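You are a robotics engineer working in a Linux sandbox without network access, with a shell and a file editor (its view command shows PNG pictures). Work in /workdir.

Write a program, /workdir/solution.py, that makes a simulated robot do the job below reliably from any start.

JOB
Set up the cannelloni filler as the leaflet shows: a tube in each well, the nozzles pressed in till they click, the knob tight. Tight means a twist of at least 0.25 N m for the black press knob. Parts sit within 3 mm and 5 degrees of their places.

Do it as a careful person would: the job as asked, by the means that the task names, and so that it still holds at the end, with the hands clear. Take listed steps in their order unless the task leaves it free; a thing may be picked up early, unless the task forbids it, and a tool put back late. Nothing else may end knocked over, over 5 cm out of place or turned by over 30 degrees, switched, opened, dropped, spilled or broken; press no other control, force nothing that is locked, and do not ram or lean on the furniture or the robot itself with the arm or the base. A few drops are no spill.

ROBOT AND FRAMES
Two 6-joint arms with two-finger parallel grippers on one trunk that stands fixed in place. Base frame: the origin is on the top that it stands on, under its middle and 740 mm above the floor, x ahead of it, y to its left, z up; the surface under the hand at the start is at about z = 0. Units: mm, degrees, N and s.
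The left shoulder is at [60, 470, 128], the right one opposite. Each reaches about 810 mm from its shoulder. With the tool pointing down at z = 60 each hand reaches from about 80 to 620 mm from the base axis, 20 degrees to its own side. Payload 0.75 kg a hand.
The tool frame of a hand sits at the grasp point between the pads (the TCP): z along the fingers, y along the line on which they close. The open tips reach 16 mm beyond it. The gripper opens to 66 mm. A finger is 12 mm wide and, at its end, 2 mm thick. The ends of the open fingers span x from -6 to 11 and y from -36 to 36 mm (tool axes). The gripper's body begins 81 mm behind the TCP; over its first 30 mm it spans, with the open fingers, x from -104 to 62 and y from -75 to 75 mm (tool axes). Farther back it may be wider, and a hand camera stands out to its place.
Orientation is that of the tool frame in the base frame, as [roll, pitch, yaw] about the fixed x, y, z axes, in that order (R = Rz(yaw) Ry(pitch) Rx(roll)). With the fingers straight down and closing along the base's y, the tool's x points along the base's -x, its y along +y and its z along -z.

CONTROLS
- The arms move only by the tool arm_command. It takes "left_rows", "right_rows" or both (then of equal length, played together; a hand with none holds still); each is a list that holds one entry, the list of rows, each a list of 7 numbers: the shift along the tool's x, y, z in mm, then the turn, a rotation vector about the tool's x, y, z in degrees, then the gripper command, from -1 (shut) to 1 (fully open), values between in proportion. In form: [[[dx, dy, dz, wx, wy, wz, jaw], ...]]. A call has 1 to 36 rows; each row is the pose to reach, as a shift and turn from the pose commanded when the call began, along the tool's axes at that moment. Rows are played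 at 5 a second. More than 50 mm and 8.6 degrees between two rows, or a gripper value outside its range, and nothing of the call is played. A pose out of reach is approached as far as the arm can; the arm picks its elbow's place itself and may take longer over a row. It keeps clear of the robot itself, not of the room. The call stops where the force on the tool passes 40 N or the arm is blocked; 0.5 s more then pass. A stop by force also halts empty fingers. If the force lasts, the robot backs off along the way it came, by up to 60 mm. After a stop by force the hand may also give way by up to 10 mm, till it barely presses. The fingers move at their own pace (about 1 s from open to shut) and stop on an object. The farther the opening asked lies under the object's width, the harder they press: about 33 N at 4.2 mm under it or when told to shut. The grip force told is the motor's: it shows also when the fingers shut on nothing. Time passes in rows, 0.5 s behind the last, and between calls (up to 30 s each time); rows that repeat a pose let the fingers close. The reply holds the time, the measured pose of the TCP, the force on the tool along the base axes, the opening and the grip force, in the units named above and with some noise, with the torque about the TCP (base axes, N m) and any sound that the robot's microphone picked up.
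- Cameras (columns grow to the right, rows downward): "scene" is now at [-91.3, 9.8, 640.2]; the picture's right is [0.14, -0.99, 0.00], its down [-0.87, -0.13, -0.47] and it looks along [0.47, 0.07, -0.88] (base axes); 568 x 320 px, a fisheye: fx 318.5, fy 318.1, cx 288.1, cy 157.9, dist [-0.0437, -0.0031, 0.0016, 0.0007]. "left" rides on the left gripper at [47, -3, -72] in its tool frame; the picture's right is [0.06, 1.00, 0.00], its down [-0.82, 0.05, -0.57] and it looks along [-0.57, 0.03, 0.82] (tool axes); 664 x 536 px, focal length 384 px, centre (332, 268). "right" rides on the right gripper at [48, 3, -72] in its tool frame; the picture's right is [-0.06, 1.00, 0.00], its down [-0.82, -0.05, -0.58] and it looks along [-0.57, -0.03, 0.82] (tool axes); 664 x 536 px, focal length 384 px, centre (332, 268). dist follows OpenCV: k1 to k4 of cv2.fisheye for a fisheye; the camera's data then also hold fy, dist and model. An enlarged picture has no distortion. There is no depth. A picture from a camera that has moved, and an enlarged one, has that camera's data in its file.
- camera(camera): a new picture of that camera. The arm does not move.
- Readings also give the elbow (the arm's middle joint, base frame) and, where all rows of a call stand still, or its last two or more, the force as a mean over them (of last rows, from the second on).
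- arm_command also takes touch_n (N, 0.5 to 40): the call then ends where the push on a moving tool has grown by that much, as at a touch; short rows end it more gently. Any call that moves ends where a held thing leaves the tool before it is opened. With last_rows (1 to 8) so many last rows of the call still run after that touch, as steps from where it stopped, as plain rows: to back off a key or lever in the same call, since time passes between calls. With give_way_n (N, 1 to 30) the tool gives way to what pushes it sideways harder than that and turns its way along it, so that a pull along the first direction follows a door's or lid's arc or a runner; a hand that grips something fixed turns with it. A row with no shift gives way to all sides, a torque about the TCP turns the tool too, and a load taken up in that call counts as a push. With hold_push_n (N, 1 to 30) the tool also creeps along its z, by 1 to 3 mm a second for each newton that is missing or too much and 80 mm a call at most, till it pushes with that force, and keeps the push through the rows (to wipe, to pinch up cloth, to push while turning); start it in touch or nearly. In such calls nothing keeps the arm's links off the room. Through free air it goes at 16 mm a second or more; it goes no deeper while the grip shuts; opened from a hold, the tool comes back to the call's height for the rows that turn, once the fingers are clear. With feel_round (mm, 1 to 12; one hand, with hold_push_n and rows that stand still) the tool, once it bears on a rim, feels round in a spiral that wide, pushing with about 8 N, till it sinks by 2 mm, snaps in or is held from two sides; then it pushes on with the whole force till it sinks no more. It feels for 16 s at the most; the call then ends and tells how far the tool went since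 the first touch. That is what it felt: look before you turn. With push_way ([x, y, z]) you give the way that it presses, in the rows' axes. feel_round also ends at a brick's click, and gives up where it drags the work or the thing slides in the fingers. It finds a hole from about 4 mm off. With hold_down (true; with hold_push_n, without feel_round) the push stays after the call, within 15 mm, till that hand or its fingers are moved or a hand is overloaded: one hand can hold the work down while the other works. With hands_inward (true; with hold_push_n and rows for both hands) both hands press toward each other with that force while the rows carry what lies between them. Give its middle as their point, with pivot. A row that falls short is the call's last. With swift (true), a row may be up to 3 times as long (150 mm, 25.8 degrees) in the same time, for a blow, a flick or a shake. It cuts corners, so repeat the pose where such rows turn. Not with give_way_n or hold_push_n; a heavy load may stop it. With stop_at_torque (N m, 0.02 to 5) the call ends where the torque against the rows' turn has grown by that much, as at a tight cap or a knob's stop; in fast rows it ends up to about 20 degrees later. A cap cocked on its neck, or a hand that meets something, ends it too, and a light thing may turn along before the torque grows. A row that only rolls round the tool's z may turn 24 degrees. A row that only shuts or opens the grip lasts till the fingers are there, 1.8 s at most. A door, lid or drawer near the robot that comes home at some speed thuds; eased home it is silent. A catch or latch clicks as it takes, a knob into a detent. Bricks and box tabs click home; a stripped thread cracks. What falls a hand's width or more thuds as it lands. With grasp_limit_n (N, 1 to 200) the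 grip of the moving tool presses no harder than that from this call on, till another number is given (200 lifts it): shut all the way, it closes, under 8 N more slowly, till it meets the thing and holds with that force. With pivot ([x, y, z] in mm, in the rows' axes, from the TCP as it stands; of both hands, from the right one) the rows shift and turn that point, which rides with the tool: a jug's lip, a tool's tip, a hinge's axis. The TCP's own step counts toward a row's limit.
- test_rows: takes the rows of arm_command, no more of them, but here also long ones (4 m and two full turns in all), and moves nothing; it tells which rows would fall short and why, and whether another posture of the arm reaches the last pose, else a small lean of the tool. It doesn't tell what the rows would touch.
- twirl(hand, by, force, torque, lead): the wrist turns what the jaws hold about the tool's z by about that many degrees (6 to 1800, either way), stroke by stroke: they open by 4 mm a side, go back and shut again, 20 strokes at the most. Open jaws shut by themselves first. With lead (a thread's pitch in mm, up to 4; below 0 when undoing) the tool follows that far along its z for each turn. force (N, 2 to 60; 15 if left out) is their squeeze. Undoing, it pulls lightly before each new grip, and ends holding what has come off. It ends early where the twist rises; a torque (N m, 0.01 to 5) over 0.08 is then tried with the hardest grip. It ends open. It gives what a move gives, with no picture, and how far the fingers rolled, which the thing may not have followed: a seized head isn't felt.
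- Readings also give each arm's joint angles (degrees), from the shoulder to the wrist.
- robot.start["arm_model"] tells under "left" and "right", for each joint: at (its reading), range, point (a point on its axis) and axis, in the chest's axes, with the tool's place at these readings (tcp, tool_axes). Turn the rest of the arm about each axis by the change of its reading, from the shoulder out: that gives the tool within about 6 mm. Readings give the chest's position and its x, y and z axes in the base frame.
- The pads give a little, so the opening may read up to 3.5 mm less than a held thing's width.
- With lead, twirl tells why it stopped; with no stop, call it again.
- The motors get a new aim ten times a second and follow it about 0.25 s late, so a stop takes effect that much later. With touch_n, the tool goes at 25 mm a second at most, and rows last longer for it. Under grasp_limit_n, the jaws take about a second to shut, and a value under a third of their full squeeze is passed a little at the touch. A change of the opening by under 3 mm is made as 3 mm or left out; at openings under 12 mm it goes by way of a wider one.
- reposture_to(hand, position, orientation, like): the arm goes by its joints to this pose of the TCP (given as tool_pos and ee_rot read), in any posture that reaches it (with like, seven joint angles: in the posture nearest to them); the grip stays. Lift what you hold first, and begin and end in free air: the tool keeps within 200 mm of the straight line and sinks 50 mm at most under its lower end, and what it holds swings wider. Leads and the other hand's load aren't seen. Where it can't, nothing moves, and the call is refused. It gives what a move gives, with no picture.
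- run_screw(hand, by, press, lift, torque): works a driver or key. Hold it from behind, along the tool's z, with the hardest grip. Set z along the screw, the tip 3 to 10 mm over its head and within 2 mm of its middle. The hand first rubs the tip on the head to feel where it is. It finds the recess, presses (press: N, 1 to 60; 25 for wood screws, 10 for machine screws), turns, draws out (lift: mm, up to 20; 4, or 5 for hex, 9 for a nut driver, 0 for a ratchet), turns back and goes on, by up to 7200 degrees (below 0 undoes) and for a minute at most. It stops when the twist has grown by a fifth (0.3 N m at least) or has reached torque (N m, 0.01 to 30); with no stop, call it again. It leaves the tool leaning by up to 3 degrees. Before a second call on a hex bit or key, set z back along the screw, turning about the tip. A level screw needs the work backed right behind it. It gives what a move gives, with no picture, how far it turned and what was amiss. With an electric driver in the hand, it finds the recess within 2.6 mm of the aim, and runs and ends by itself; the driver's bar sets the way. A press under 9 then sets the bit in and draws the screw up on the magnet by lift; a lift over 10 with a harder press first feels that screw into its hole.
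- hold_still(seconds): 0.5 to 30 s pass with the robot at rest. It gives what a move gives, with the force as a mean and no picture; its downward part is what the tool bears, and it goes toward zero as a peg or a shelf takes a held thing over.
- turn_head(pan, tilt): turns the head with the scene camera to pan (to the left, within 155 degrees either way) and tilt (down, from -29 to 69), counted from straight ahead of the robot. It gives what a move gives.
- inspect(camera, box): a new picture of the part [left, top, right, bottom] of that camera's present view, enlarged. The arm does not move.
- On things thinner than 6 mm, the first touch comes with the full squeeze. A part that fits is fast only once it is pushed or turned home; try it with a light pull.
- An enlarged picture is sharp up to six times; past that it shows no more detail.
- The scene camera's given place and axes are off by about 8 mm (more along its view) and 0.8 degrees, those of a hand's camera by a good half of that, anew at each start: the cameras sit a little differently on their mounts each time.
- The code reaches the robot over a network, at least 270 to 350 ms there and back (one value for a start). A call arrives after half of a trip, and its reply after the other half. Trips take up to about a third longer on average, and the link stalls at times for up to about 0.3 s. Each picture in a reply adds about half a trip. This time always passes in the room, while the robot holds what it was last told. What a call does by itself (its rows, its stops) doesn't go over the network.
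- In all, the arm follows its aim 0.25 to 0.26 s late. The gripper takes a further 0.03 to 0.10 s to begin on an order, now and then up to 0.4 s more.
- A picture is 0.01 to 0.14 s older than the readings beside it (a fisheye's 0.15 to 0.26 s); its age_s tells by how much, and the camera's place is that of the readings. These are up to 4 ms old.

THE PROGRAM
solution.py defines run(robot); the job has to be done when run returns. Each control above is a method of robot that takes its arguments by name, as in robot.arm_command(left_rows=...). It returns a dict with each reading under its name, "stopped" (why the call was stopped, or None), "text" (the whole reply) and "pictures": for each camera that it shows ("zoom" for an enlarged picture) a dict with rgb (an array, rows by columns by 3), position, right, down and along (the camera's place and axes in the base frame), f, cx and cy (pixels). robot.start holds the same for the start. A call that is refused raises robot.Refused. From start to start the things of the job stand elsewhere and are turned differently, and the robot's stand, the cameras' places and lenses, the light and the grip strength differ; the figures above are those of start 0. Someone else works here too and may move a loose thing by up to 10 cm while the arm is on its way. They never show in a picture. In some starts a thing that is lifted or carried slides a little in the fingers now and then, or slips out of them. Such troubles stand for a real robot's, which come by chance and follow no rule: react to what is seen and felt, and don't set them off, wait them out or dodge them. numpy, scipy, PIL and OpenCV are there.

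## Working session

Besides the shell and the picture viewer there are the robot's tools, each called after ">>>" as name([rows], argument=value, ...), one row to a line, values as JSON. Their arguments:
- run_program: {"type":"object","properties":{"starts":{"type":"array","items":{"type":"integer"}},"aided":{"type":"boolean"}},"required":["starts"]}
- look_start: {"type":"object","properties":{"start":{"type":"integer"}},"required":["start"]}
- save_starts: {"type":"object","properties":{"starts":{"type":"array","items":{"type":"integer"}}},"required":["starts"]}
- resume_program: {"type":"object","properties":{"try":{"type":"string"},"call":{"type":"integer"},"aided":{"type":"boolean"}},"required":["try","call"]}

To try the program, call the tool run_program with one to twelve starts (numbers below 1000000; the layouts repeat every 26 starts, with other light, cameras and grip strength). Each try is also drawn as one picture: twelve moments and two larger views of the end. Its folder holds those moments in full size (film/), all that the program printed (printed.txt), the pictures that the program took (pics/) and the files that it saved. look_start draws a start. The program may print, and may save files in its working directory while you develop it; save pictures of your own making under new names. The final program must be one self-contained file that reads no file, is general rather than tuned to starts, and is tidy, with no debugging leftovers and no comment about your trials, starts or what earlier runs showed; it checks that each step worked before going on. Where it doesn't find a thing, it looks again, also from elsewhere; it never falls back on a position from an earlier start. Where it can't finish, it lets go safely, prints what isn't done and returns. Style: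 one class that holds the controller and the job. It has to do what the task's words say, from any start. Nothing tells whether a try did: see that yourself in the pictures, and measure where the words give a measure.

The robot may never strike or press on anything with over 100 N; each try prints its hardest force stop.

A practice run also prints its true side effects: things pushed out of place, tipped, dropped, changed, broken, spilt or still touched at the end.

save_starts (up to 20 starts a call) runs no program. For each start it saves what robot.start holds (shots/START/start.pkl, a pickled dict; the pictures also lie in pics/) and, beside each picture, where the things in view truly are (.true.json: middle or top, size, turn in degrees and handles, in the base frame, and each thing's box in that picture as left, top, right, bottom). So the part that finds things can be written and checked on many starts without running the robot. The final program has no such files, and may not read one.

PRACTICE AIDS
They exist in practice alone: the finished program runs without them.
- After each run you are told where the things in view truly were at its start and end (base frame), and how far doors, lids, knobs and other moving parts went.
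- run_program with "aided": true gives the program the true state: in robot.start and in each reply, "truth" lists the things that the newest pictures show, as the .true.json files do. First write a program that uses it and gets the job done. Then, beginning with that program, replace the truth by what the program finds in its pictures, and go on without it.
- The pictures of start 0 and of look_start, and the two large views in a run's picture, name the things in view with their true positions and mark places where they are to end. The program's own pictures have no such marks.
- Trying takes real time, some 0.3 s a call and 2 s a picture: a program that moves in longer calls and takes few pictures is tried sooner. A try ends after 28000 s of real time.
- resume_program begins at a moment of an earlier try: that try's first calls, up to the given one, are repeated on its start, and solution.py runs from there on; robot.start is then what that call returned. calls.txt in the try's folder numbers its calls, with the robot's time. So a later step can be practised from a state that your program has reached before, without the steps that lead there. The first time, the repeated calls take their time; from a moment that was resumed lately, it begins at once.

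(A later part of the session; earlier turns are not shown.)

```bash
cd /workdir && cat src/1_geometry.py src/2_vision.py
```

```text
"""Sets up the cannelloni filler as its leaflet shows.

The head camera finds the parts. Pictures of the filler's base calibrate both arms and their
cameras. Each part is then looked at from close by, picked up, measured in the grip, put in its
place and checked there. Lengths are in mm, angles in degrees, and poses are 4 x 4 matrices.
"""
from collections import Counter
from types import SimpleNamespace as Record

import cv2
import numpy as np
from scipy.spatial import ConvexHull
from scipy.spatial.transform import Rotation

X, Y, Z = 0, 1, 2
norm = np.linalg.norm


# ---- Poses. All of these also take stacks of their arguments.

def shift(x=0.0, y=0.0, z=0.0):
    offset = np.stack(np.broadcast_arrays(x, y, z), -1)
    pose = np.tile(np.eye(4), offset.shape[:-1] + (1, 1))
    pose[..., :3, 3] = offset
    return pose


def turn(axis, angle):
    angle = np.radians(np.asarray(angle, float))
    pose = np.tile(np.eye(4), angle.shape + (1, 1))
    i, j = (axis + 1) % 3, (axis + 2) % 3
    pose[..., i, i] = pose[..., j, j] = np.cos(angle)
    pose[..., j, i], pose[..., i, j] = np.sin(angle), -np.sin(angle)
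    return pose


def inverse(pose):
    return np.linalg.inv(pose)


def twist(vector):
    """The pose given by a shift and a rotation vector."""
    vector = np.array(vector, float)
    pose = shift(vector[..., 0], vector[..., 1], vector[..., 2])
    pose[..., :3, :3] = Rotation.from_rotvec(vector[..., 3:], degrees=True).as_matrix()
    return pose


def untwist(pose):
    rotation = Rotation.from_matrix(pose[..., :3, :3]).as_rotvec(degrees=True)
    return np.concatenate([pose[..., :3, 3], rotation], -1)


def apply(pose, points):
    moved = np.atleast_2d(points) @ pose[..., :3, :3].swapaxes(-1, -2) + pose[..., None, :3, 3]
    return moved if np.ndim(points) > 1 else moved[..., 0, :]


def tilt_of(pose):
    return np.degrees(np.arccos(np.clip(pose[..., 2, 2], -1, 1)))


# ---- The arms.

SIDE = {'left': -1.0, 'right': 1.0}
UPPER_ARM, FOREARM, HAND = np.array([59.6, 0.0, 300.0]), 300.0, 199.65
STRAIGHT = np.degrees(np.arctan2(UPPER_ARM[X], UPPER_ARM[Z]))  # the elbow's angle when the arm is stretched
JOINT_RANGE = np.array([[-100, 100], [-60, 68], [20, 165], [-110, 110], [15, 122], [-171, 171]], float)
CAMERA_MOUNT = {'left': twist([47.2, -2.3, -70.5, -28.15, -26.45, 83.65]),
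                'right': twist([47.1, 3.7, -71.8, -26.9, -28.55, 90.2])}
PAD = np.array([2.5, 0.0, 12.0])  # where the fingers touch what they hold, in the tool frame
AXLE = PAD * [0, 0, 1]  # the same place, on the axis of the wrist's last joint
FULL_OPENING = 66.0


def shoulder(hand):
    return np.array([60.0, -470.0 * SIDE[hand], 128.0])


def links(hand, q):
    """Poses of the upper arm, the forearm, the wrist and the tool at the joint angles q."""
    side = SIDE[hand]
    upper = shift(*shoulder(hand)) @ turn(Z, side * q[..., 0]) @ turn(Y, q[..., 1])
    fore = upper @ shift(*UPPER_ARM) @ turn(Y, q[..., 2])
    wrist = fore @ shift(z=FOREARM) @ turn(Z, side * q[..., 3]) @ turn(Y, q[..., 4])
    return upper, fore, wrist, wrist @ turn(Z, side * q[..., 5]) @ shift(z=HAND)


def forward(hand, q):
    return links(hand, q)[3]


def backward(hand, tool, least=0.0):
    """Joint angles for a pose of the tool. Out of reach, the arm points at it with the elbow at its least angle."""
    side, length = SIDE[hand], norm(UPPER_ARM)
    w = tool[..., :3, 3] - HAND * tool[..., :3, 2] - shoulder(hand)
    yaw = np.degrees(np.arctan2(w[..., 1], w[..., 0]))
    bend = np.arccos(np.clip(((w * w).sum(-1) - length ** 2 - FOREARM ** 2) / (2 * length * FOREARM), -1, 1))
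    bend = np.maximum(bend, np.radians(least - STRAIGHT))
    pitch = np.arctan2(np.hypot(w[..., 0], w[..., 1]), w[..., 2]) \
        - np.arctan2(FOREARM * np.sin(bend), length + FOREARM * np.cos(bend))
    q2, q3 = np.degrees(pitch) - STRAIGHT, np.degrees(bend) + STRAIGHT
    m = (turn(Z, yaw) @ turn(Y, q2 + q3)).swapaxes(-1, -2) @ tool
    q4 = np.degrees(np.arctan2(m[..., 1, 2], m[..., 0, 2]))
    q6 = np.degrees(np.arctan2(m[..., 2, 1], -m[..., 2, 0]))
    return np.stack([side * yaw, q2, q3, side * q4, tilt_of(m), side * q6], -1)


def joint_margin(q):
    return np.minimum(q - JOINT_RANGE[:, 0], JOINT_RANGE[:, 1] - q).min(-1)


def gravity_load(hand, q):
    """The torque (N m) that the arm's own weight puts on each joint."""
    def energy(q):
        upper, fore, wrist, _ = links(hand, q)
        return 9.81e-3 * (0.8 * apply(upper, 0.6 * UPPER_ARM) + 0.7 * apply(fore, [0, 0, 150])
                          + 0.8 * apply(wrist, [0, 0, 90]))[..., Z]
    q = q[..., None, :]
    return (energy(q - 0.5 * np.eye(6)) - energy(q + 0.5 * np.eye(6))) / np.radians(1)


# ---- Shapes. Each has edges for the cameras, and solids that hide things and can be hit.

def circle(r, z, x=0.0, y=0.0, lobe=0.0):
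    count = int(np.clip(2 * r, 24, 96)) if not lobe else 64
    a = (np.arange(count) + 0.5) * 2 * np.pi / count
    radius, slope = r + lobe * np.cos(8 * a), -8 * lobe * np.sin(8 * a)
    out, round_ = np.c_[np.cos(a), np.sin(a), 0 * a], np.c_[-np.sin(a), np.cos(a), 0 * a]
    return np.c_[[x, y, z] + radius[:, None] * out, round_ + (slope / radius)[:, None] * out]


def line(a, b, count):
    a, b = np.array(a, float), np.array(b, float)
    t = (np.arange(count)[:, None] + 0.5) / count
    return np.c_[a + t * (b - a), np.tile((b - a) / norm(b - a), (count, 1))]


def loop(corners, count):
    return np.vstack([line(a, b, count) for a, b in zip(corners, np.roll(corners, -1, 0))])


def six(r):
    return [(r * np.cos(k * np.pi / 3), r * np.sin(k * np.pi / 3)) for k in range(6)]


def box(x0, x1, y0, y1, z0, z1):
    return np.array([(x, y, z) for z in (z0, z1) for x, y in ((x0, y0), (x1, y0), (x1, y1), (x0, y1))], float)


def make_shape(edges=(), cones=(), solids=(), hulls=(), **traits):
    """cones: (x, y, z0, r0, z1, r1); solids: rings (x, y, r_in, r_out, z0, z1); hulls: their corners."""
    skin = [np.array(corners, float) for corners in hulls]
    for x, y, _, r, z0, z1 in solids:
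        heights = np.linspace(z0, z1, 2 + int((z1 - z0) / 20))
        skin += [circle(r, z, x, y)[::3, :3] for z in heights]
    skin = np.vstack(skin)
    middle = (skin.min(0) + skin.max(0)) / 2
    traits = {'middle': np.array([0, 0, middle[Z]]), 'colour': None, 'clear': False, 'reversible': False, **traits}
    return Record(edges=np.vstack([np.zeros((0, 6)), *edges]), cones=cones, skin=skin, centre=middle,
                  radius=norm(skin - middle, axis=1).max(), solids=np.array(solids, float).reshape(-1, 6),
                  hulls=[np.unique(ConvexHull(c).equations.round(6), axis=0) for c in hulls], **traits)


def pipe(r_in, r_out, height, **traits):
    return make_shape([circle(r, z) for r in (r_in, r_out) for z in (0, height)],
                      [(0, 0, 0, r_out, height, r_out)], [(0, 0, r_in, r_out, 0, height)], reversible=True, lean=90, **traits)


def distance(shape, points):
    """How far the points, given in the shape's frame, lie outside it."""
    x, y, r_in, r_out, z0, z1 = shape.solids.T[:, :, None]
    r = np.hypot(points[:, X] - x, points[:, Y] - y)
    across = np.maximum(r - r_out, np.where(r_in > 0, r_in - r, -r_out))
    along = np.maximum(z0 - points[:, Z], points[:, Z] - z1)
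    gaps = np.where((across > 0) & (along > 0), np.hypot(across, along), np.maximum(across, along))
    return np.vstack([gaps] + [(points @ h[:, :3].T + h[:, 3]).max(1) for h in shape.hulls]).min(0)


def hides(shape, points, eye, grow):
    """Which of the points the shape, grown a little, hides from the eye (all in its frame)."""
    ray = eye - points
    ray[abs(ray) < 1e-6] = 1e-6
    x, y, r_in, r_out, z0, z1 = shape.solids.T[:, :, None]
    a, b = (z0 - grow - points[:, Z]) / ray[:, Z], (z1 + grow - points[:, Z]) / ray[:, Z]
    t0, t1 = np.maximum(np.minimum(a, b), 0), np.minimum(np.maximum(a, b), 1)
    dx, dy = points[:, X] - x, points[:, Y] - y
    nearest = np.clip(-(dx * ray[:, X] + dy * ray[:, Y]) / (ray[:, X] ** 2 + ray[:, Y] ** 2), t0, t1)
    r0, r1, r_min = (np.hypot(dx + t * ray[:, X], dy + t * ray[:, Y]) for t in (t0, t1, nearest))
    hidden = ((t1 > t0) & (r_min < r_out + grow) & (np.maximum(r0, r1) > r_in - grow)).any(0)
    for planes in shape.hulls:
        speed = ray @ planes[:, :3].T
        t = (grow - planes[:, 3] - points @ planes[:, :3].T) / np.where(abs(speed) < 1e-9, 1e-9, speed)
        hidden |= np.where(speed < 0, t, 0).max(1).clip(0) < np.where(speed >= 0, t, 1).min(1).clip(None, 1)
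    return hidden


FINGER_TIP = np.array([(x, y, 17) for x in (-3, 7.5) for y in (0, 2.5)]
                      + [(x, y, -20) for x in (-16, 15) for y in (3.6, 18)])
FINGER_ROOT = np.vstack([FINGER_TIP[4:], [(x, y, z) for x, z in ((-33, -45), (27, -40), (-33, -70), (25, -70))
                                          for y in (5, 26)]])


def fingers(opening):
    edges, hulls = [], []
    for side in (-1, 1):
        def put(points):
            return (np.array(points) + [0, opening / 2, 0]) * [1, side, 1]
        edges += [line(*put([(7.15, 1.63, 17.93), (14.89, 17.82, -20)]), 24),
                  line(*put([(1.84, -0.1, 16.9), (-1.81, -0.13, 16.88)]), 6),
                  line(*put([(-2.79, -0.02, 15.77), (-15.79, 3.62, -20)]), 24)]
        hulls += [put(FINGER_TIP), put(FINGER_ROOT)]
    return make_shape(edges, hulls=hulls)


WELL_CIRCLE, WELL_TOP, ROD_TOP = 50.0, 30.0, 199.0


def nozzle_disc(filled=(), rim=True, **traits):
    """The disc with nozzles in the holes of these numbers. Behind the barrel its rim doesn't show."""
    edges = [circle(16, 30), loop([(x, y, 30) for x, y in six(8.3)], 4)] + rim * [circle(78, 0), circle(78, 15), circle(72, 15)]
    solids = [(0, 0, 7.2, 78, 0, 8), (0, 0, 72, 78, 0, 15), (0, 0, 7.2, 16, 0, 30)]
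    for number, (x, y) in enumerate(six(WELL_CIRCLE)):
        edges += [circle(12, 22, x, y), circle(8.3, 23, x, y)] if number in filled else [circle(8.35, 8, x, y)]
        solids += [(x, y, 8.3, 12, 8, 22.5)] * (number in filled)
    return make_shape(edges, rim * [(0, 0, 0, 78, 15, 78)], solids, **traits)


BLOCK = box(-46, 46, -67.5, 67.5, 0, 35)
SHEET = apply(turn(Y, 30.4), box(0, 4, -211.5, 211.5, 0, 302))

# colour: as the cameras see it. count: how many there are. spin: the turn about its axis after
# which it looks the same (0: any). rests: the ways it can lie on the table, as the axis' tilt and the
# middle's height. lean: the greatest tilt at which it is looked for on other things. marks: points that
# show its colour. reversible: it is the same with either end up.
SHAPES = {
    'base': make_shape(
        [circle(r, WELL_TOP, x, y) for x, y in six(WELL_CIRCLE) for r in (16.4, 19.6)]
        + [circle(87.9, 14.1), circle(89.75, 11.5), circle(89.75, 1.9)],
        [(x, y, 19, 19.6, WELL_TOP, 19.6) for x, y in six(WELL_CIRCLE)],
        [(x, y, 16.4, 19.6, 14, WELL_TOP) for x, y in six(WELL_CIRCLE)]
        + [(0, 0, 0, 89.75, 1.9, 11.5), (0, 0, 0, 87.9, 1.9, 14.1), (0, 0, 0, 8, 14, 149), (0, 0, 0, 5, 149, ROD_TOP)],
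        colour='blue', count=1, spin=60, rests=[(0, 20)], middle=np.array([0, 0, 20.0]),
        marks=np.array([(x, y, 26) for x, y in six(33) + six(67)])),
    'leaflet': make_shape(
        [line(SHEET[0], SHEET[3], 60), line(SHEET[0], SHEET[4], 60), line(SHEET[3], SHEET[7], 60)],
        hulls=[np.vstack([SHEET, SHEET * [1, 1, 0]])], colour='pale', count=1, spin=360, rests=[(0, 0)],
        middle=np.zeros(3), marks=apply(turn(Y, 30.4), [(0, y, 20) for y in range(-195, 200, 30)])),
    'block': make_shape(
        [loop(BLOCK[4:], 16), loop(BLOCK[:4], 10)] + [circle(8.7, 35, x, y)[::2] for x in (-25, 25) for y in (-45.5, 0, 45.5)],
        hulls=[BLOCK], colour='pale', count=1, spin=180, rests=[(0, 17.5)],
        marks=np.array([(x, y, 35) for x in (-40, 0, 40) for y in (-60, -23, 23, 60)])),
    'disc': nozzle_disc(colour='pale', count=1, spin=60, rests=[(0, 15)], lean=45,
                        marks=np.array([(x, y, 8) for x, y in six(30) + six(68)])),
    'piston': make_shape(
        [circle(66, 0), circle(66, 8), circle(15, 40), circle(5.6, 40)], [(0, 0, 0, 66, 8, 66), (0, 0, 10, 15, 40, 15)],
        [(0, 0, 5.6, 66, 0, 8), (0, 0, 5.6, 15, 0, 40)], colour='blue', count=1, spin=0, rests=[(0, 20)], lean=45,
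        marks=np.array([(x, y, 8) for x, y in six(25) + six(58)])),
    'barrel': make_shape(
        [circle(r, z) for r, z in ((66.8, 55), (71, 55), (71, 0))], [], [(0, 0, 66.8, 71, 0, 55)],
        colour='pale', count=1, spin=0, rests=[(0, 27.5), (90, 71)], lean=60, clear=True, reversible=True,
        marks=circle(69, 54)[::6, :3]),
    'tube': pipe(11.55, 14, 90, colour='pale', count=6, spin=0, rests=[(0, 45), (90, 14)],
                 marks=np.array([(x, y, z) for x, y in six(7)[::2] for z in (8, 30, 50, 70)])),
    'sleeve': pipe(8.7, 14, 96, colour='black', count=1, spin=0, rests=[(0, 48), (90, 14)],
                   marks=np.array([(x, y, z) for x, y in six(7)[::2] for z in (8, 35, 60, 88)])),
    'nozzle': make_shape(
        [circle(5.5, 0), circle(4.05, 0), circle(6, 28), circle(12, 28), circle(12, 42), circle(8.3, 43)],
        [(0, 0, 0, 5.5, 18, 8.2), (0, 0, 18, 8.2, 28, 8.2), (0, 0, 28, 12, 42, 12)],
        [(0, 0, 4.5, 5.5, 0, 9), (0, 0, 5.2, 6.8, 9, 18), (0, 0, 6, 8.2, 18, 28), (0, 0, 8.3, 12, 28, 42.5)],
        colour='red', count=6, spin=0, rests=[(77, 10.3), (180, 21.5)], lean=180, middle=np.array([0, 0, 21.5]),
        marks=np.array([(x, y, z) for r, z in ((2, 4), (4, 14), (5, 24), (9, 36)) for x, y in six(r)[::2]])),
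    'knob': make_shape(
        [circle(19.7, 19, lobe=-1.1), circle(19.7, 5.3, lobe=-1.1), circle(4.7, 19), circle(10, 0), circle(4.7, 0)], [],
        [(0, 0, 4.7, 19.5, 5.3, 19), (0, 0, 4.7, 10, 0, 5.3)],
        colour='black', count=1, spin=45, rests=[(0, 9.5), (180, 9.5), (90, 19.2)], lean=180,
        marks=np.array([(x, y, z) for x, y in six(13) for z in (8, 16)])),
}
ARM_BASE = make_shape(solids=[(0, 0, 0, 75, 0, 160), (0, 0, 0, 108, 0, 22)], hulls=[box(-220, 0, -60, 60, 0, 70)])
SHOULDER_ZONE = make_shape(solids=[(0, 0, 0, 102, 75, 215)])  # the robot keeps its hands out of it
ARM_LINKS = [make_shape(hulls=[box(*size)]) for size in
             ((-35, 75, -38, 38, -30, 335), (-35, 35, -35, 35, -30, 335), (-45, 45, -45, 45, 0, 70), (-130, 65, -80, 80, -135, 18))]
HEAD_POLE = make_shape(solids=[(0, 0, 0, 52, 0, 70)],
                       hulls=[np.vstack([box(-25, 25, -22, 22, 0, 1), box(-150, -85, -22, 22, 540, 541)])])


def stuffed(*size):
    """Balls (x, y, z, radius) that fill a box, with its corners."""
    corners = box(*size)
    r = np.ptp(corners, axis=0).min() / 2
    axes = [np.linspace(a + r, b - r, 1 + int(np.ceil((b - a - 2 * r) / (1.3 * r)))) for a, b in zip(size[::2], size[1::2])]
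    centres = np.stack(np.meshgrid(*axes), -1).reshape(-1, 3)
    return np.vstack([np.c_[centres, np.full(len(centres), r)], np.c_[corners, np.zeros(8)]])


def hand_balls(opening):
    """The gripper with its camera and wrist as balls in the tool frame."""
< truncated lines 298-303 >
...-100),
                      [(-12, 0, z, 42) for z in (-125, -160, -200)]])


def through(waypoints, count):
    """Samples of the straight pieces between waypoints, count to a piece."""
    pieces = [np.linspace(a, b, count + 1)[1:] for a, b in zip(waypoints, waypoints[1:])]
    return np.vstack([waypoints[0], *pieces])


# ---- Vision: fitting the shapes' edges to the edges in a picture.

def make_view(picture, pose, blockers=()):
    """A picture with the camera's pose, and the (shape, pose) pairs that may hide things in it."""
    rgb = np.ascontiguousarray(picture['rgb'][..., :3])
    hue, saturation, value = cv2.split(cv2.cvtColor(cv2.GaussianBlur(rgb, (0, 0), 0.8), cv2.COLOR_RGB2HSV))
    green = (hue > 36) & (hue < 85) & (saturation > 45)
    red = ((hue < 9) | (hue > 168)) & (saturation > 120) & (value > 45)
    blue = (hue > 100) & (hue < 125) & (saturation > 130) & (value > 45)
    level = np.median(value[green]) if green.any() else 128
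    colours = {'green': green, 'red': red, 'blue': blue, 'black': (value < 0.45 * level) & ~red & ~(green & (value > 35)),
               'pale': ((value > 0.55 * level) | (hue < 32) & (saturation > 70) & (value > 25)) & ~green & ~red & ~blue}
    return Record(rgb=rgb, image=cv2.GaussianBlur(rgb.astype(np.float32), (0, 0), 0.8), colours=colours, fields={},
                  f=picture['f'], centre=np.array([picture['cx'], picture['cy']]) - 0.5, pose=pose, blockers=list(blockers))


def project(view, points):
    """The pixels of points, and whether each lies in the picture."""
    local = (points - view.pose[:3, 3]) @ view.pose[:3, :3]
    pixels = local[..., :2] / np.maximum(local[..., 2:], 1) * view.f + view.centre
    return pixels, ((pixels > 3) & (pixels < np.array(view.rgb.shape[1::-1]) - 4)).all(-1) & (local[..., 2] > 10)


def in_sight(view, points):
    seen = project(view, points)[1]
    for shape, pose in view.blockers:
        if seen.any() and not shape.clear:
            back = inverse(pose)
            seen[seen] = ~hides(shape, apply(back, points[seen]), apply(back, view.pose[:3, 3]), 0.8)
    return seen


def has_colour(view, colour, points, spread=1):
    mask = cv2.dilate(view.colours[colour].view(np.uint8), np.ones((spread, spread), np.uint8))
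    pixels, inside = project(view, points)
    column, row = np.moveaxis(np.where(inside[..., None], pixels, 0).round().astype(int), -1, 0)
    return (mask[row, column] > 0) & inside


def outline(view, shape, pose):
    """Points with tangents, in the shape's frame, along those of its edges that the view shows."""
    eye = apply(inverse(pose), view.pose[:3, 3])
    edges = [shape.edges]
    for x, y, z0, r0, z1, r1 in shape.cones:
        cosine = (r0 + (r1 - r0) / (z1 - z0) * (eye[Z] - z0)) / max(np.hypot(eye[X] - x, eye[Y] - y), 1e-6)
        for side in (-1, 1) if abs(cosine) < 0.95 else ():
            a = np.arctan2(eye[Y] - y, eye[X] - x) + side * np.arccos(cosine)
            ends = [(x + r * np.cos(a), y + r * np.sin(a), z) for z, r in ((z0, r0), (z1, r1))]
            edges.append(line(*ends, int(np.clip((z1 - z0) / 2.5, 3, 24))))
    edges = np.vstack(edges)
    if shape.solids.size and not shape.clear or len(shape.hulls) == 1:
        edges = edges[~hides(shape, edges[:, :3], eye, -0.3)]
    return edges[in_sight(view, apply(pose, edges[:, :3]))]


def edge_field(view, coarseness):
    """The direction of the edges, as a double angle, in a picture made so many times smaller."""
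    if coarseness not in view.fields:
        small = cv2.resize(view.image, None, fx=1 / coarseness, fy=1 / coarseness, interpolation=cv2.INTER_AREA)
        gx, gy = (cv2.Sobel(small, cv2.CV_32F, *axis) / 8 for axis in ((1, 0), (0, 1)))
        field = np.dstack([(gx * gx - gy * gy).sum(2), 2 * (gx * gy).sum(2)]) / ((gx * gx + gy * gy).sum(2) + 40)[..., None]
        view.fields[coarseness] = np.pad(cv2.GaussianBlur(field, (0, 0), 1.0), ((1, 1), (1, 1), (0, 0)))
    return view.fields[coarseness]


def rate(view, shape, poses, blur):
    """How well the picture's edges run along the shape's, to within blur mm, for many like poses."""
    edges = outline(view, shape, poses[0])
    if len(edges) < 12:
        return np.zeros(len(poses))
    edges = edges[np.linspace(0, len(edges) - 1, min(len(edges), 110)).astype(int)].astype(np.float32)
    poses = (inverse(view.pose) @ poses).astype(np.float32)
    points, tangents = apply(poses, edges[:, :3]), edges[:, 3:] @ poses[:, :3, :3].swapaxes(1, 2)
    coarseness = 2 ** (max(0, round(2 * np.log2(blur * view.f / max(points[0, :, Z].mean(), 30) / 1.5))) / 2)
    field = edge_field(view, coarseness)
    rays = points[..., :2] / np.maximum(points[..., 2:], 1)
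    dx, dy = np.moveaxis(tangents[..., :2] - rays * tangents[..., 2:], -1, 0)
    cells = ((rays * view.f + view.centre + 0.5) / coarseness + 1).astype(int)
    found = field[cells[..., 1].clip(0, field.shape[0] - 1), cells[..., 0].clip(0, field.shape[1] - 1)]
    return ((found[..., 0] * (dy * dy - dx * dx) - 2 * found[..., 1] * dx * dy) / (dx * dx + dy * dy + 1e-9)).mean(1)


def nearest_edges(view, pixels, normals, reach):
    """How far along each normal the likeliest edge lies, and whether there is one."""
    steps = np.arange(-reach - 1, reach + 1.01, 0.5)
    profile = 0
    for aside in (-1.5, 0, 1.5):
        at = pixels[:, None] + steps[:, None] * normals[:, None] + aside * normals[:, None, ::-1] * [-1, 1]
        profile = profile + cv2.remap(view.image, at.astype(np.float32), None, cv2.INTER_LINEAR,
                                      borderMode=cv2.BORDER_REPLICATE) / 3
    slope, steps = norm(profile[:, 2:] - profile[:, :-2], axis=2), steps[1:-1]
    middle = slope[:, 1:-1]
    peaks = (middle >= slope[:, 2:]) & (middle > slope[:, :-2]) & (middle > 3.5)
    merit = peaks * np.minimum(middle, 25) * np.exp(-0.5 * (steps[1:-1] / (0.8 * reach)) ** 2)
    best, each = merit.argmax(1) + 1, np.arange(len(pixels))
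    a, b, c = (slope[each, best + k] for k in (-1, 0, 1))
    return steps[best] + 0.25 * (a - c) / np.minimum(a - 2 * b + c, -1e-6), merit.max(1) > 0


def refine(view, shape, guess, frame, sigma, start=np.zeros(6), reaches=(8, 6, 5, 4, 3, 3, 2, 2)):
    """Fits a pose that differs from the guess by about sigma along and about the axes of the frame."""
    change, weight, rest = np.array(start, float), 1 / np.square(sigma), inverse(frame) @ guess
    fit = Record(pose=guess, share=0.0, count=0, merit=0.0, change=change, information=np.zeros((6, 6)))
    for reach in reaches:
        moved = frame @ twist(change)
        pose = moved @ rest
        edges = outline(view, shape, pose)
        if len(edges) < 12:
            return fit
        points = apply(pose, edges[:, :3])
        pixels = project(view, points)[0]
        normals = (project(view, points + 0.1 * edges[:, 3:] @ pose[:3, :3].T)[0] - pixels)[:, ::-1] * [1, -1]
        normals /= norm(normals, axis=1, keepdims=True) + 1e-9
        offsets, found = nearest_edges(view, pixels, normals, reach)
        trust = found * np.clip(1 - (offsets / reach) ** 2, 0, 1) ** 2
        depth = (points - view.pose[:3, 3]) @ view.pose[:3, Z]
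        pull = np.c_[normals * view.f, -(normals * (pixels - view.centre)).sum(1)] @ view.pose[:3, :3].T / depth[:, None]

        def slopes(axes, origin):
            return np.c_[pull @ axes, np.radians(np.cross(points - origin, pull)) @ axes]
        j = slopes(frame[:3, :3], moved[:3, 3])
        change += np.linalg.solve(j.T @ (j * trust[:, None]) + np.diag(weight), j.T @ (trust * offsets) - weight * change)
    j, hits = slopes(pose[:3, :3], pose[:3, 3]), found & (abs(offsets) < 1.2)
    return Record(pose=frame @ twist(change) @ rest, share=hits.mean(), count=hits.sum(), change=change,
                  merit=hits.sum() - 0.5 * (~hits).sum() - weight @ change ** 2, information=j.T @ (j * trust[:, None]))


def locate(view, shape, guess, frame, sigma, blur=2.0, tries=2500):
    """As refine, after a search through many poses round the guess."""
    noise = np.random.default_rng(0).normal(size=(tries, 6)) * sigma
    noise[0] = 0
    rest = inverse(frame) @ guess
    scores = rate(view, shape, frame @ twist(noise) @ rest, blur)
    starts = []
    for seed in noise[np.argsort(-scores)[:8]]:
        near = seed + 0.2 * noise[:tries // 12]
        scores = rate(view, shape, frame @ twist(near) @ rest, blur / 2)
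        starts.append((scores.max(), near[scores.argmax()]))
    starts = [np.zeros(6)] + [start for _, start in sorted(starts, key=lambda pair: -pair[0])[:4]]
    return max((refine(view, shape, guess, frame, sigma, start) for start in starts), key=lambda fit: fit.merit)


def about_middle(shape, pose):
    """The frame at a shape's middle, with the base frame's axes."""
    return shift(*apply(pose, shape.middle))


def overturned(shape, pose):
    return pose @ shift(*shape.middle) @ turn(Y, 180) @ shift(*-shape.middle)


def at_rest(shape, pose):
    """Whether a pose is one in which the shape lies on the table."""
    return any(abs(tilt_of(pose) - tilt) < 4 and abs(apply(pose, shape.middle)[Z] - height) < 4 for tilt, height in shape.rests)


def resting(shape, rest, yaw=0.0):
    """The pose of a shape that lies on the table over the origin."""
    return shift(z=rest[1]) @ turn(Z, yaw) @ turn(Y, rest[0]) @ shift(*-shape.middle)


def grid(area, spacing):
    return np.stack(np.meshgrid(np.arange(*area[:2], spacing), np.arange(*area[2:], spacing), [0.0]), -1).reshape(-1, 3)


def area_round(point, reach):
    return (point[:2, None] + [-reach, reach]).ravel()


def spacing_for(shape):
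    return 3.0 if shape.radius < 60 else 5.0


def relief(things, area):
    """A function that tells how high the (shape, pose) pairs rise at points of the area: -inf where there is none."""
    cells = grid(area, 2.0)
    heights = np.full(len(cells), -np.inf, np.float32)
    for shape, pose in things:
        skin = apply(pose, shape.skin)
        near = np.flatnonzero(((cells > skin.min(0)) & (cells < skin.max(0)))[:, :2].all(1))
        for z in np.arange(1, skin[:, Z].max(), 2) if len(near) else ():
            inside = near[distance(shape, apply(inverse(pose), cells[near] + [0, 0, z])) < 0.5]
            heights[inside] = heights[inside].clip(z + 1)
    heights = heights.reshape(-1, len(np.arange(*area[:2], 2.0)))
    return lambda x, y: heights[((y - area[2] + 1) / 2).astype(int).clip(0, heights.shape[0] - 1),
                                ((x - area[0] + 1) / 2).astype(int).clip(0, heights.shape[1] - 1)]


def table_poses(view, shape, rests, area, yaws=None):
    """The ways that the shape may lie on the table: each a pose over the origin, and its likely shifts."""
    spacing = spacing_for(shape)
    spots = grid(area, spacing)
    for rest in rests:
        period = shape.spin if rest[0] in (0, 180) else 180 if shape.reversible else 360
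        hub = apply(resting(shape, rest), shape.marks[0]) if rest[0] in (0, 180) else np.array([0, 0, rest[1]])
        spread = 2 * int(view.f * (spacing + shape.spin / 8) / norm(view.pose[:3, 3])) + 3
        likely = spots[has_colour(view, shape.colour, spots + hub, spread)] if shape.radius < 60 else spots[project(view, spots)[1]]
        for yaw in np.arange(0, max(period, 1), 120 * spacing / shape.radius) if yaws is None else yaws:
            yield resting(shape, rest, yaw), likely


def perched_poses(view, shape, things, area):
    """As table_poses, for the ways that it may lie on the other things or lean on them."""
    spacing, small = spacing_for(shape), shape.radius < 60
    ground = relief(things, area + shape.radius * np.array([-1, 1, -1, 1]))
    spots = grid(area, spacing)
    columns = spots[:, None] + np.arange(10, 200, 6)[:, None] * [0, 0, 1]
    spots = spots[(has_colour(view, shape.colour, columns) if small else project(view, columns)[1]).any(1)].astype(np.float32)
    step = 140 * spacing / shape.radius
    for tilt in np.arange(0, shape.lean + step / 2, step) if len(spots) else ():
        for yaw in np.linspace(0, 360, 1 + int(360 * abs(np.sin(np.radians(tilt))) / step), endpoint=False):
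            pose = resting(shape, (tilt, 0), yaw)
            x, y, z = apply(pose, shape.skin).astype(np.float32).T
            under = z < np.percentile(z, 60)
            heights = (ground(spots[:, :1] + x[under], spots[:, 1:2] + y[under]) - z[under]).max(1)
            yield pose, np.c_[spots[:, :2], heights.clip(-z.min())][heights > -z.min() - 3]


def sightings(view, shape, candidates):
    """The few of the candidate poses that the picture bears out best."""
    scored = []
    for pose, likely in candidates:
        marks, rays = apply(pose, shape.marks), likely + pose[:3, 3] - view.pose[:3, 3]
        if shape.clear:  # seen edge-on, its rims would match any straight line
            likely = likely[abs(rays @ pose[:3, Z]) > 0.3 * norm(rays, axis=1)]
        near = likely[has_colour(view, shape.colour, likely[:, None] + marks[::len(marks) // 2], 5).any(1)]
        share = has_colour(view, shape.colour, near[:, None] + marks, 5).mean(1)
        keep = share > max(0.45, 0.7 * share.max(initial=0) if shape.count == 1 else 0)
        near, share = near[keep], share[keep]
        cells = (near[:, :2] // 90) @ [1, 1000]
        for cell in np.unique(cells):
            order = np.flatnonzero(cells == cell)
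            order = order[np.argsort(-share[order], kind='stable')][:300]
            poses = shift(*near[order].T) @ pose
            scores = rate(view, shape, poses, 0.7 * spacing_for(shape)) * share[order]
            scored += [(scores[i], poses[i]) for i in np.argsort(-scores)[:10] if scores[i] > 0.15]
    best = []
    for _, pose in sorted(scored, key=lambda pair: -pair[0]):
        if len(best) < shape.count + 3 and all(norm(apply(pose - other, shape.middle)) > 14 for other in best):
            best.append(pose)
    return best


def quality(view, shape, fit):
    """From 0 to 1: how well the picture's edges and colours bear a fit out."""
    marks = apply(fit.pose, shape.marks)
    marks = marks[in_sight(view, marks)]
    colour = has_colour(view, shape.colour, marks, 3).mean() if len(marks) else 0.5
    return fit.share * colour * rate(view, shape, fit.pose[None], 0.3)[0].clip(0) ** 0.5 * min(1, fit.count / 25)


def convincing(shape):
    """The quality that a fit needs; nothing else on the table is red."""
    return 0.33 if shape.colour == 'red' else 0.45


def unexplained(view, shape, twins=False):
    """The pixels of the shape's colour, less those of large known things that could be mistaken for it, or also of its twins."""
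    mask = view.colours[shape.colour].astype(np.uint8)
    for other, pose in view.blockers:
        large = min(shape.radius, other.radius) > 60 and not other.clear
        if large and other.colour == shape.colour or twins and other is shape:
            pixels = project(view, apply(pose, other.skin))[0].clip(-3000, 3000)
            cv2.fillConvexPoly(mask, cv2.convexHull(pixels.astype(np.int32)), 0)
    return mask > 0
```

```bash
cd /workdir && sed -n 295,306p src/1_geometry.py; cat src/3_arm.py
```

```text
def hand_balls(opening):
    """The gripper with its camera and wrist as balls in the tool frame."""
    ends = [np.vstack([end, (end[:2] + end[2:]) / 2]) for end in (FINGER_TIP[:4], FINGER_TIP[4:])]
    tip = np.vstack([ends[0] + t * (ends[1] - ends[0]) for t in (0, 0.15, 0.3, 0.5, 0.75, 1)] + [FINGER_ROOT[4:]])
    finger = np.vstack([np.c_[tip, np.zeros(len(tip))], [(x, 15, z, 11) for x in (-20, -3, 14) for z in (-40, -58)]])
    finger = finger + [0, opening / 2, 0, 0]
    return np.vstack([finger, finger * [1, -1, 1, 1], stuffed(-35, 27, -78, 78, -105, -72), stuffed(37, 62, -11, 11, -90, -66),
                      stuffed(-104, -35, -25, 25, -125, -81), stuffed(-130, -35, -25, 25, -145, -100),
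                      [(-12, 0, z, 42) for z in (-125, -160, -200)]])




# ---- The job.

STEPS = ('tube', 'sleeve', 'disc', 'nozzle', 'barrel', 'piston', 'knob')
FIXTURES = ('base', 'leaflet', 'block')
LARGE_FIRST = ('disc', 'piston', 'barrel', 'tube', 'sleeve', 'nozzle', 'knob')

# height, aside: where the pads hold the part. width: its width there. slack: how much wider the
# fingers open for it. tilts: leans of the hand from the part's axis, the best first. force: of the grip.
# on: the part that its place is measured from. seat: the height of its foot in that place (the knob's:
# where its thread begins). entry: the height at which it meets what guides it there.
PARTS = {
    'tube': Record(height=76, aside=0, width=28, slack=16, tilts=(30, 22, 38, 45, 12, 55, -50), force=7,
                   on='base', seat=14, entry=WELL_TOP),
    'sleeve': Record(height=87, aside=0, width=28, slack=16, tilts=(45, 50, 40, 56), force=15,
                     on='base', seat=14, entry=ROD_TOP),
    'disc': Record(height=21, aside=0, width=32, slack=18, tilts=(30, 24, 35, 18, 42, -25, -35), force=200,
                   on='base', seat=110, entry=ROD_TOP),
    'nozzle': Record(height=38.5, aside=0, width=24, slack=14, tilts=(33, 39, 45, 52, -52), force=200,
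                     on='disc', seat=90, entry=118),
    'barrel': Record(height=42, aside=69, width=4.2, slack=22, tilts=(10, 0, 20, -10, 30), force=200,
                     on='disc', seat=118, entry=125),
    'piston': Record(height=31, aside=0, width=30, slack=18, tilts=(25, 18, 32, 10, 40, -20, -30), force=200,
                     on='base', seat=140, entry=ROD_TOP),
    'knob': Record(height=12, aside=0, width=40, slack=16, tilts=(18, 10, 26, 0, -15), force=200,
                   on='piston', seat=187, entry=ROD_TOP),
}
RELAY_TILTS = (77, 62, -77, -62, 90, -90, 45, 30, 15, 0, -15, 110, 130)
ALL_TILTS = tuple(range(-153, 160, 9))
AZIMUTHS = np.arange(0, 360, 10.0)

# The joints give by SAG (degrees per N m, and at no load) and stick within FRICTION of their aim.
SAG = np.array([[0, 0.16, 0, 0.84, 0, 0], [0, 0, 0.45, 0, 0, 0]])
FRICTION = np.array([[0, 0.07, 0, 0, 0, 0], [0.12, 0.24, 0.33, 0.18, 0.26, 0.2]])
COMPLIANCE = np.array([0.25, 0.27, 0.27, 0.7, 0.3, 4.0])  # degrees per N m of a push
PARKED = np.array([9.0, -5.0, 82.0, 0.0, 103.0, 9.0])
STANDOFF = 45.0
STROKE = 300.0  # of the wrist, in turning the knob
KNOB_DOWN = 180.0  # the height of the knob's foot on the piston
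KNOB_TWIST = 0.48  # N m as read, which leaves 0.25 N m well exceeded after the wrist's friction


def cheapest(plans):
    return min(filter(None, plans), key=lambda plan: plan.cost, default=None)


class Filler:
    """The controller of both arms, and the job that they do."""

    def __init__(self, robot):
        self.robot, self.reply = robot, robot.start
        self.arms = [Record(hand=hand, offset=np.zeros(6), stand=np.zeros(3), mount=CAMERA_MOUNT[hand], bias=np.zeros(6),
                            way=np.zeros(6), order=None, goal=None, known=False, opening=FULL_OPENING, held=None, grip=None)
                     for hand in SIDE]
        self.things = []
        self.base = self.first_base = None
        self.table = np.array([-60.0, 700.0, -700.0, 700.0])
        self.head_tilt, self.head_error = 62, np.eye(4)
        self.evidence = []
        self.lost = {}  # by kind, where a part was last known to be
        self.hunches = []  # where a missing part may have shown
        self.mirages = []  # where a part seemed to be and wasn't
        self.snags = []  # poses in which an arm had a setback
        self.sounds = ''
        self.ready = self.tight = False
        for arm in self.arms:
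            self.guess_order(arm)

    # ---- Where an arm is.

    def reading(self, arm):
        """The joint angles that the motors tell."""
        pose = shift(*self.reply[arm.hand + '_tool_pos'])
        pose[:3, :3] = Rotation.from_euler('xyz', self.reply[arm.hand + '_ee_rot'], degrees=True).as_matrix()
        return backward(arm.hand, pose)

    def joints(self, arm):
        return self.reading(arm) + arm.offset

    def tool(self, arm, q=None):
        return shift(*arm.stand) @ forward(arm.hand, self.joints(arm) if q is None else q)

    def solve(self, arm, tool, least=0.0):
        return backward(arm.hand, shift(*-arm.stand) @ tool, least)

    def width(self, arm):
        return self.reply[arm.hand + '_grip_width']

    # ---- Moving an arm.

    def order_for(self, arm, q, way):
        """The joint angles to ask for, so that soft, sticky joints that come that way end at q."""
        load = gravity_load(arm.hand, q)
        return q - arm.offset - SAG[0] * load - SAG[1] + way * (FRICTION[0] * abs(load) + FRICTION[1])

    def guess_order(self, arm):
        """Takes up the commanded pose from the readings, when it isn't known."""
        arm.goal, arm.way, arm.bias, arm.known = self.joints(arm), np.zeros(6), np.zeros(6), False
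        arm.order = self.order_for(arm, arm.goal, arm.way)

    def restate_order(self, arm):
        """Makes the commanded pose known again, with the elbow bent the usual way."""
        pose = forward(arm.hand, arm.order)
        angles = Rotation.from_matrix(pose[:3, :3]).as_euler('xyz', degrees=True)
        self.reply = self.robot.reposture_to(hand=arm.hand, position=pose[:3, 3].tolist(), orientation=angles.tolist(),
                                             like=np.insert(arm.order, 2, 0).tolist())
        arm.known = True

    def trim(self, arm):
        """Counts the next moves from where the arm has come to rest, not from where it was sent."""
        arm.goal = self.joints(arm)
        arm.bias = arm.order - self.order_for(arm, arm.goal, arm.way)

    def relax(self, arm):
        """Sets the order in the middle of the joints' friction, so that jolts leave the arm where it is."""
        arm.goal, arm.way, arm.bias = self.joints(arm), np.zeros(6), np.zeros(6)
        self.send(arm, np.linspace(arm.order, self.order_for(arm, arm.goal, arm.way), 3)[1:])

    def send(self, arm, orders, **options):
        """Plays joint orders as rows. A stop that wasn't asked for, or a lost part, is a setback."""
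        jaw = 2 * arm.opening / FULL_OPENING - 1
        orders = np.vstack([arm.order, orders])
        poses = forward(arm.hand, orders)
        steps = untwist(inverse(poses[:-1]) @ poses[1:])
        most = np.where(np.diff(orders[:, :5], axis=0).any(1), 8, 22)
        pieces = 1 + np.maximum(norm(steps[:, :3], axis=1) / 47, norm(steps[:, 3:], axis=1) / most).astype(int)
        orders = np.vstack([np.linspace(a, b, n + 1)[1:] for a, b, n in zip(orders, orders[1:], pieces)])
        for part in np.array_split(orders, 1 + (len(orders) - 1) // 36):
            steps = untwist(inverse(forward(arm.hand, arm.order)) @ forward(arm.hand, part)).round(4)
            rows = [step + [jaw] for step in steps.tolist()]
            self.reply = self.robot.arm_command(**{arm.hand + '_rows': [rows]}, **options)
            arm.order = part[-1]
            self.sounds += self.reply.get('heard') or ''
            if self.reply['stopped']:
                self.guess_order(arm)
                if 'torque grew' in self.reply['stopped']:
                    return
                raise RuntimeError('the %s arm was stopped: %s' % (arm.hand, self.reply['stopped']))
            if 'out of reach' in self.reply['text']:
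                self.guess_order(arm)
                raise RuntimeError('the %s arm does not reach so far' % arm.hand)
            if self.reply[arm.hand + '_joint angles'][3] < STRAIGHT - 2:
                self.restate_order(arm)
            if arm.held and not self.holds(arm, arm.held):
                raise RuntimeError('the %s slipped out' % arm.held.kind)

    def holds(self, arm, thing):
        width = PARTS[thing.kind].width
        return min(0.5 * width, width - 3.6) < self.width(arm) < width + 4

    def follow(self, arm, waypoints, pace, **options):
        """Goes through joint waypoints at about pace mm a row, starting and ending gently."""
        dense = through(np.vstack([arm.goal, waypoints]), 24 if len(np.atleast_2d(waypoints)) < 6 else 3)
        poses = forward(arm.hand, dense)
        steps = untwist(inverse(poses[:-1]) @ poses[1:])
        effort = np.max([norm(steps[:, :3], axis=1), 6 * norm(steps[:, 3:], axis=1), 4 * abs(np.diff(dense, axis=0)).max(1)], 0)
        effort *= np.interp(dense[1:, 2], [24, 36], [max(pace / 14, 1), 1])
        effort = np.r_[0, np.cumsum(effort + 1e-9)]
        count = int(np.ceil(effort[-1] / pace)) + 2
        speeds = np.minimum(np.minimum(np.arange(1, count + 1) / 1.5, np.arange(count, 0, -1) / 2.5), 1)
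        marks = np.cumsum(speeds) / speeds.sum() * effort[-1]
        path = np.stack([np.interp(marks, effort, joint) for joint in dense.T], -1)
        ways = []
        for q in path:
            arm.way = np.where(abs(q - arm.goal) > 1e-3, np.sign(q - arm.goal), arm.way)
            arm.goal = q
            ways.append(arm.way)
        self.send(arm, self.order_for(arm, path, np.array(ways)) + arm.bias, **options)

    def glide(self, arm, tool, pace=12.0, **options):
        """Moves the tool in a straight line."""
        start = self.tool(arm, arm.goal)
        path = self.solve(arm, start @ twist(np.linspace(0, 1, 9)[1:, None] * untwist(inverse(start) @ tool)), 17)
        self.follow(arm, np.clip(path - arm.offset, *(JOINT_RANGE + [-3, 3]).T) + arm.offset, pace, **options)

    def slopes(self, arm, point, q):
        """A point of the tool frame, and how many mm a degree of each joint moves it."""
        places = apply(self.tool(arm, q + 0.01 * np.eye(7, 6, -1)), point)
        return places[0], (places[1:] - places[0]) / 0.01

    def nudge(self, arm, point, target, pace=4.0, **options):
        """Brings a point of the tool frame to the target with the wrist left still: it moves in jumps."""
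        q = arm.goal.copy()
        for _ in range(3):
            place, slopes = self.slopes(arm, point, q)
            q[:3] += np.linalg.solve(slopes[:3].T, target - place).clip(-6, 6)
            q[2] = max(q[2], 16 + arm.offset[2])
        self.follow(arm, np.where(abs(q - arm.goal) > [0.02, 0.06, 0.03, 1, 1, 1], q, arm.goal), pace, **options)

    def wiggle(self, arm, point, size=3.5):
        """Takes a point of the tool frame to and fro on the level. It doesn't circle, which would turn the parts below."""
        phases = np.radians(np.arange(0, 361, 10))[:, None]
        path = np.tile(arm.goal, (len(phases), 1))
        path[:, :3] += size * np.sin([2, 3] * phases) @ inverse(self.slopes(arm, point, arm.goal)[1][:3])[:2]
        path[:, 2] = path[:, 2].clip(16 + arm.offset[2])
        self.follow(arm, path, 2.5)

    def push(self, arm, point, force, rest):
        """Adds to the joint order of rest what makes a blocked point of the tool frame push with that force."""
        torque = np.degrees(self.slopes(arm, point, arm.goal)[1]) @ force / 1000
        self.send(arm, np.linspace(arm.order, rest + COMPLIANCE * torque, 5)[1:])

    def settle(self, arm, point, target, across=0.7, along=1.5):
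        """Nudges a point of the tool frame until it is within so many mm of the target, sideways and in height."""
        for _ in range(6):
            self.trim(arm)
            error = target - apply(self.tool(arm), point)
            if norm(error[:2]) < across and abs(error[Z]) < along:
                break
            self.nudge(arm, point, target - [0, 0, error[Z] * (abs(error[Z]) < along / 2)])
            across *= 1.1

    def set_jaws(self, arm, opening, **options):
        arm.opening = opening
        self.send(arm, np.tile(arm.order, (3, 1)), **options)

    # ---- Keeping clear of things.

    def robot_parts(self, arms):
        """The (shape, pose) pairs of the robot's stand and of the given arms, which are parked."""
        parts = [(HEAD_POLE, np.eye(4))] + [(ARM_BASE, shift(*shoulder(hand)[:2])) for hand in SIDE]
        for arm in arms:
            parts += zip(ARM_LINKS, links(arm.hand, PARKED + arm.offset))
        return parts

    def clearance(self, arm, q, opening, loaded=False):
        """For each set of joint angles: the least gap of the arm (and its load) to all else, and the hand's lowest point."""
        _, fore, _, tool = (shift(*arm.stand) @ link for link in links(arm.hand, q))
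        balls = hand_balls(opening)
        count = len(balls)
        if loaded:
            skin = apply(inverse(arm.grip), arm.held.shape.skin)
            balls = np.vstack([balls, np.c_[skin, np.zeros(len(skin))]])
        points = np.concatenate([apply(tool, balls[:, :3]), apply(fore, [(0, 0, z) for z in range(60, 300, 40)])], 1)
        radii = np.r_[balls[:, 3], np.full(6, 36.0)]
        heights = points[..., Z] - radii
        walls = np.minimum(self.table[1] - points[..., X], np.minimum(points[..., Y] - self.table[2], self.table[3] + 60 - points[..., Y]))
        gap = np.minimum(heights, walls - radii).min(1).clip(None, 30)
        obstacles = [(thing.shape, thing.pose) for thing in self.things if thing is not arm.held]
        obstacles.append((SHOULDER_ZONE, shift(*shoulder(arm.hand)[:2])))
        low, high = points.min(1) - 60, points.max(1) + 60
        for shape, pose in obstacles + self.robot_parts([other for other in self.arms if other is not arm]):
            skin = apply(pose, shape.skin)
            near = np.flatnonzero((gap > -5) & (low < skin.max(0)).all(1) & (high > skin.min(0)).all(1))
            outside = np.maximum(skin.min(0) - points[near], points[near] - skin.max(0)).max(2) - radii
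            which, ball = np.nonzero(outside < gap[near, None])
            if len(which):
                np.minimum.at(gap, near[which], distance(shape, apply(inverse(pose), points[near[which], ball])) - radii[ball])
        return gap, heights[:, :count].min(1)

    def raised(self, arm, q, height):
        if not height:
            return q
        q = self.solve(arm, shift(z=height) @ self.tool(arm, q), 38)
        return np.clip(q - arm.offset, *JOINT_RANGE.T) + arm.offset

    def detours(self, arm, start, end):
        """Lists of joint waypoints between two postures: the plain ones first, then ever more roundabout ones."""
        dice = np.random.default_rng(0)

        def stray(q, spread):
            return self.raised(arm, q + spread * dice.normal(size=6) * [12, 8, 12, 15, 15, 25], spread * dice.uniform(40, 200))
        lifts = sorted(((a, b) for a in (0, 35, 80, 140, 220) for b in (0, 35, 80, 140, 220)), key=sum)
        plain = [[self.raised(arm, start, a), self.raised(arm, end, b)] for a, b in lifts]
        yield from plain
        for a, b in plain * 3:
            yield [a, stray((a + b) / 2, 1), b]
            yield [a, stray((a + b) / 2, 1), stray(end, 0.4)]
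            yield [stray(start, 0.4), stray((a + b) / 2, 1), b]

    def route(self, arm, end, opening):
        """Joint waypoints to the end that keep well clear of all things and above the loose ones."""
        start = arm.goal
        loose = [apply(thing.pose, thing.shape.skin)[:, Z].max() for thing in self.things
                 if thing.kind in PARTS and not thing.placed and thing is not arm.held]
        floor = max(loose + [45]) + 20
        end_gaps, end_heights = self.clearance(arm, np.array([start, end]), opening, bool(arm.held))
        best = (-np.inf, None)
        for vias in self.detours(arm, start, end):
            waypoints = np.array([start, *vias, end])
            path = through(waypoints, 16)
            gaps, heights = self.clearance(arm, path, opening, bool(arm.held))
            along = np.r_[0, np.cumsum(4 * norm(np.diff(path, axis=0), axis=1))]
            from_ends = np.array([along, along[-1] - along])
            wanted = np.minimum((end_gaps[:, None] - 2 + 0.12 * from_ends).min(0), 22)
            above = np.minimum((end_heights[:, None] - 4 + 0.4 * from_ends).min(0), floor)
            spare = min((gaps - wanted).min(), 0.3 * (heights - above).min())
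            if gaps.min() > min(end_gaps.min() - 2.5, 5) and spare > best[0]:
                best = (spare, waypoints[1:])
            if best[0] >= 0:
                break
        if best[1] is None:
            raise RuntimeError('no free way for the %s arm' % arm.hand)
        return best[1]

    def travel(self, arm, end, opening=None):
        """Takes an arm to the joint angles by a free way, after parking the other one."""
        for other in self.arms:
            if other is not arm:
                self.park(other)
        self.cross(arm, end, opening)

    def cross(self, arm, end, opening=None):
        arm.goal, arm.bias = self.joints(arm), np.zeros(6)
        waypoints = self.route(arm, end, self.width(arm) if arm.held else max(arm.opening, opening or 0))
        arm.opening = opening or arm.opening
        self.follow(arm, waypoints, 40.0)
        if not arm.known:
            self.restate_order(arm)

    def parked(self, arm):
        return abs(self.reading(arm) - PARKED).max() < 3

    def park(self, arm):
        if not self.parked(arm):
            self.cross(arm, PARKED + arm.offset)
```

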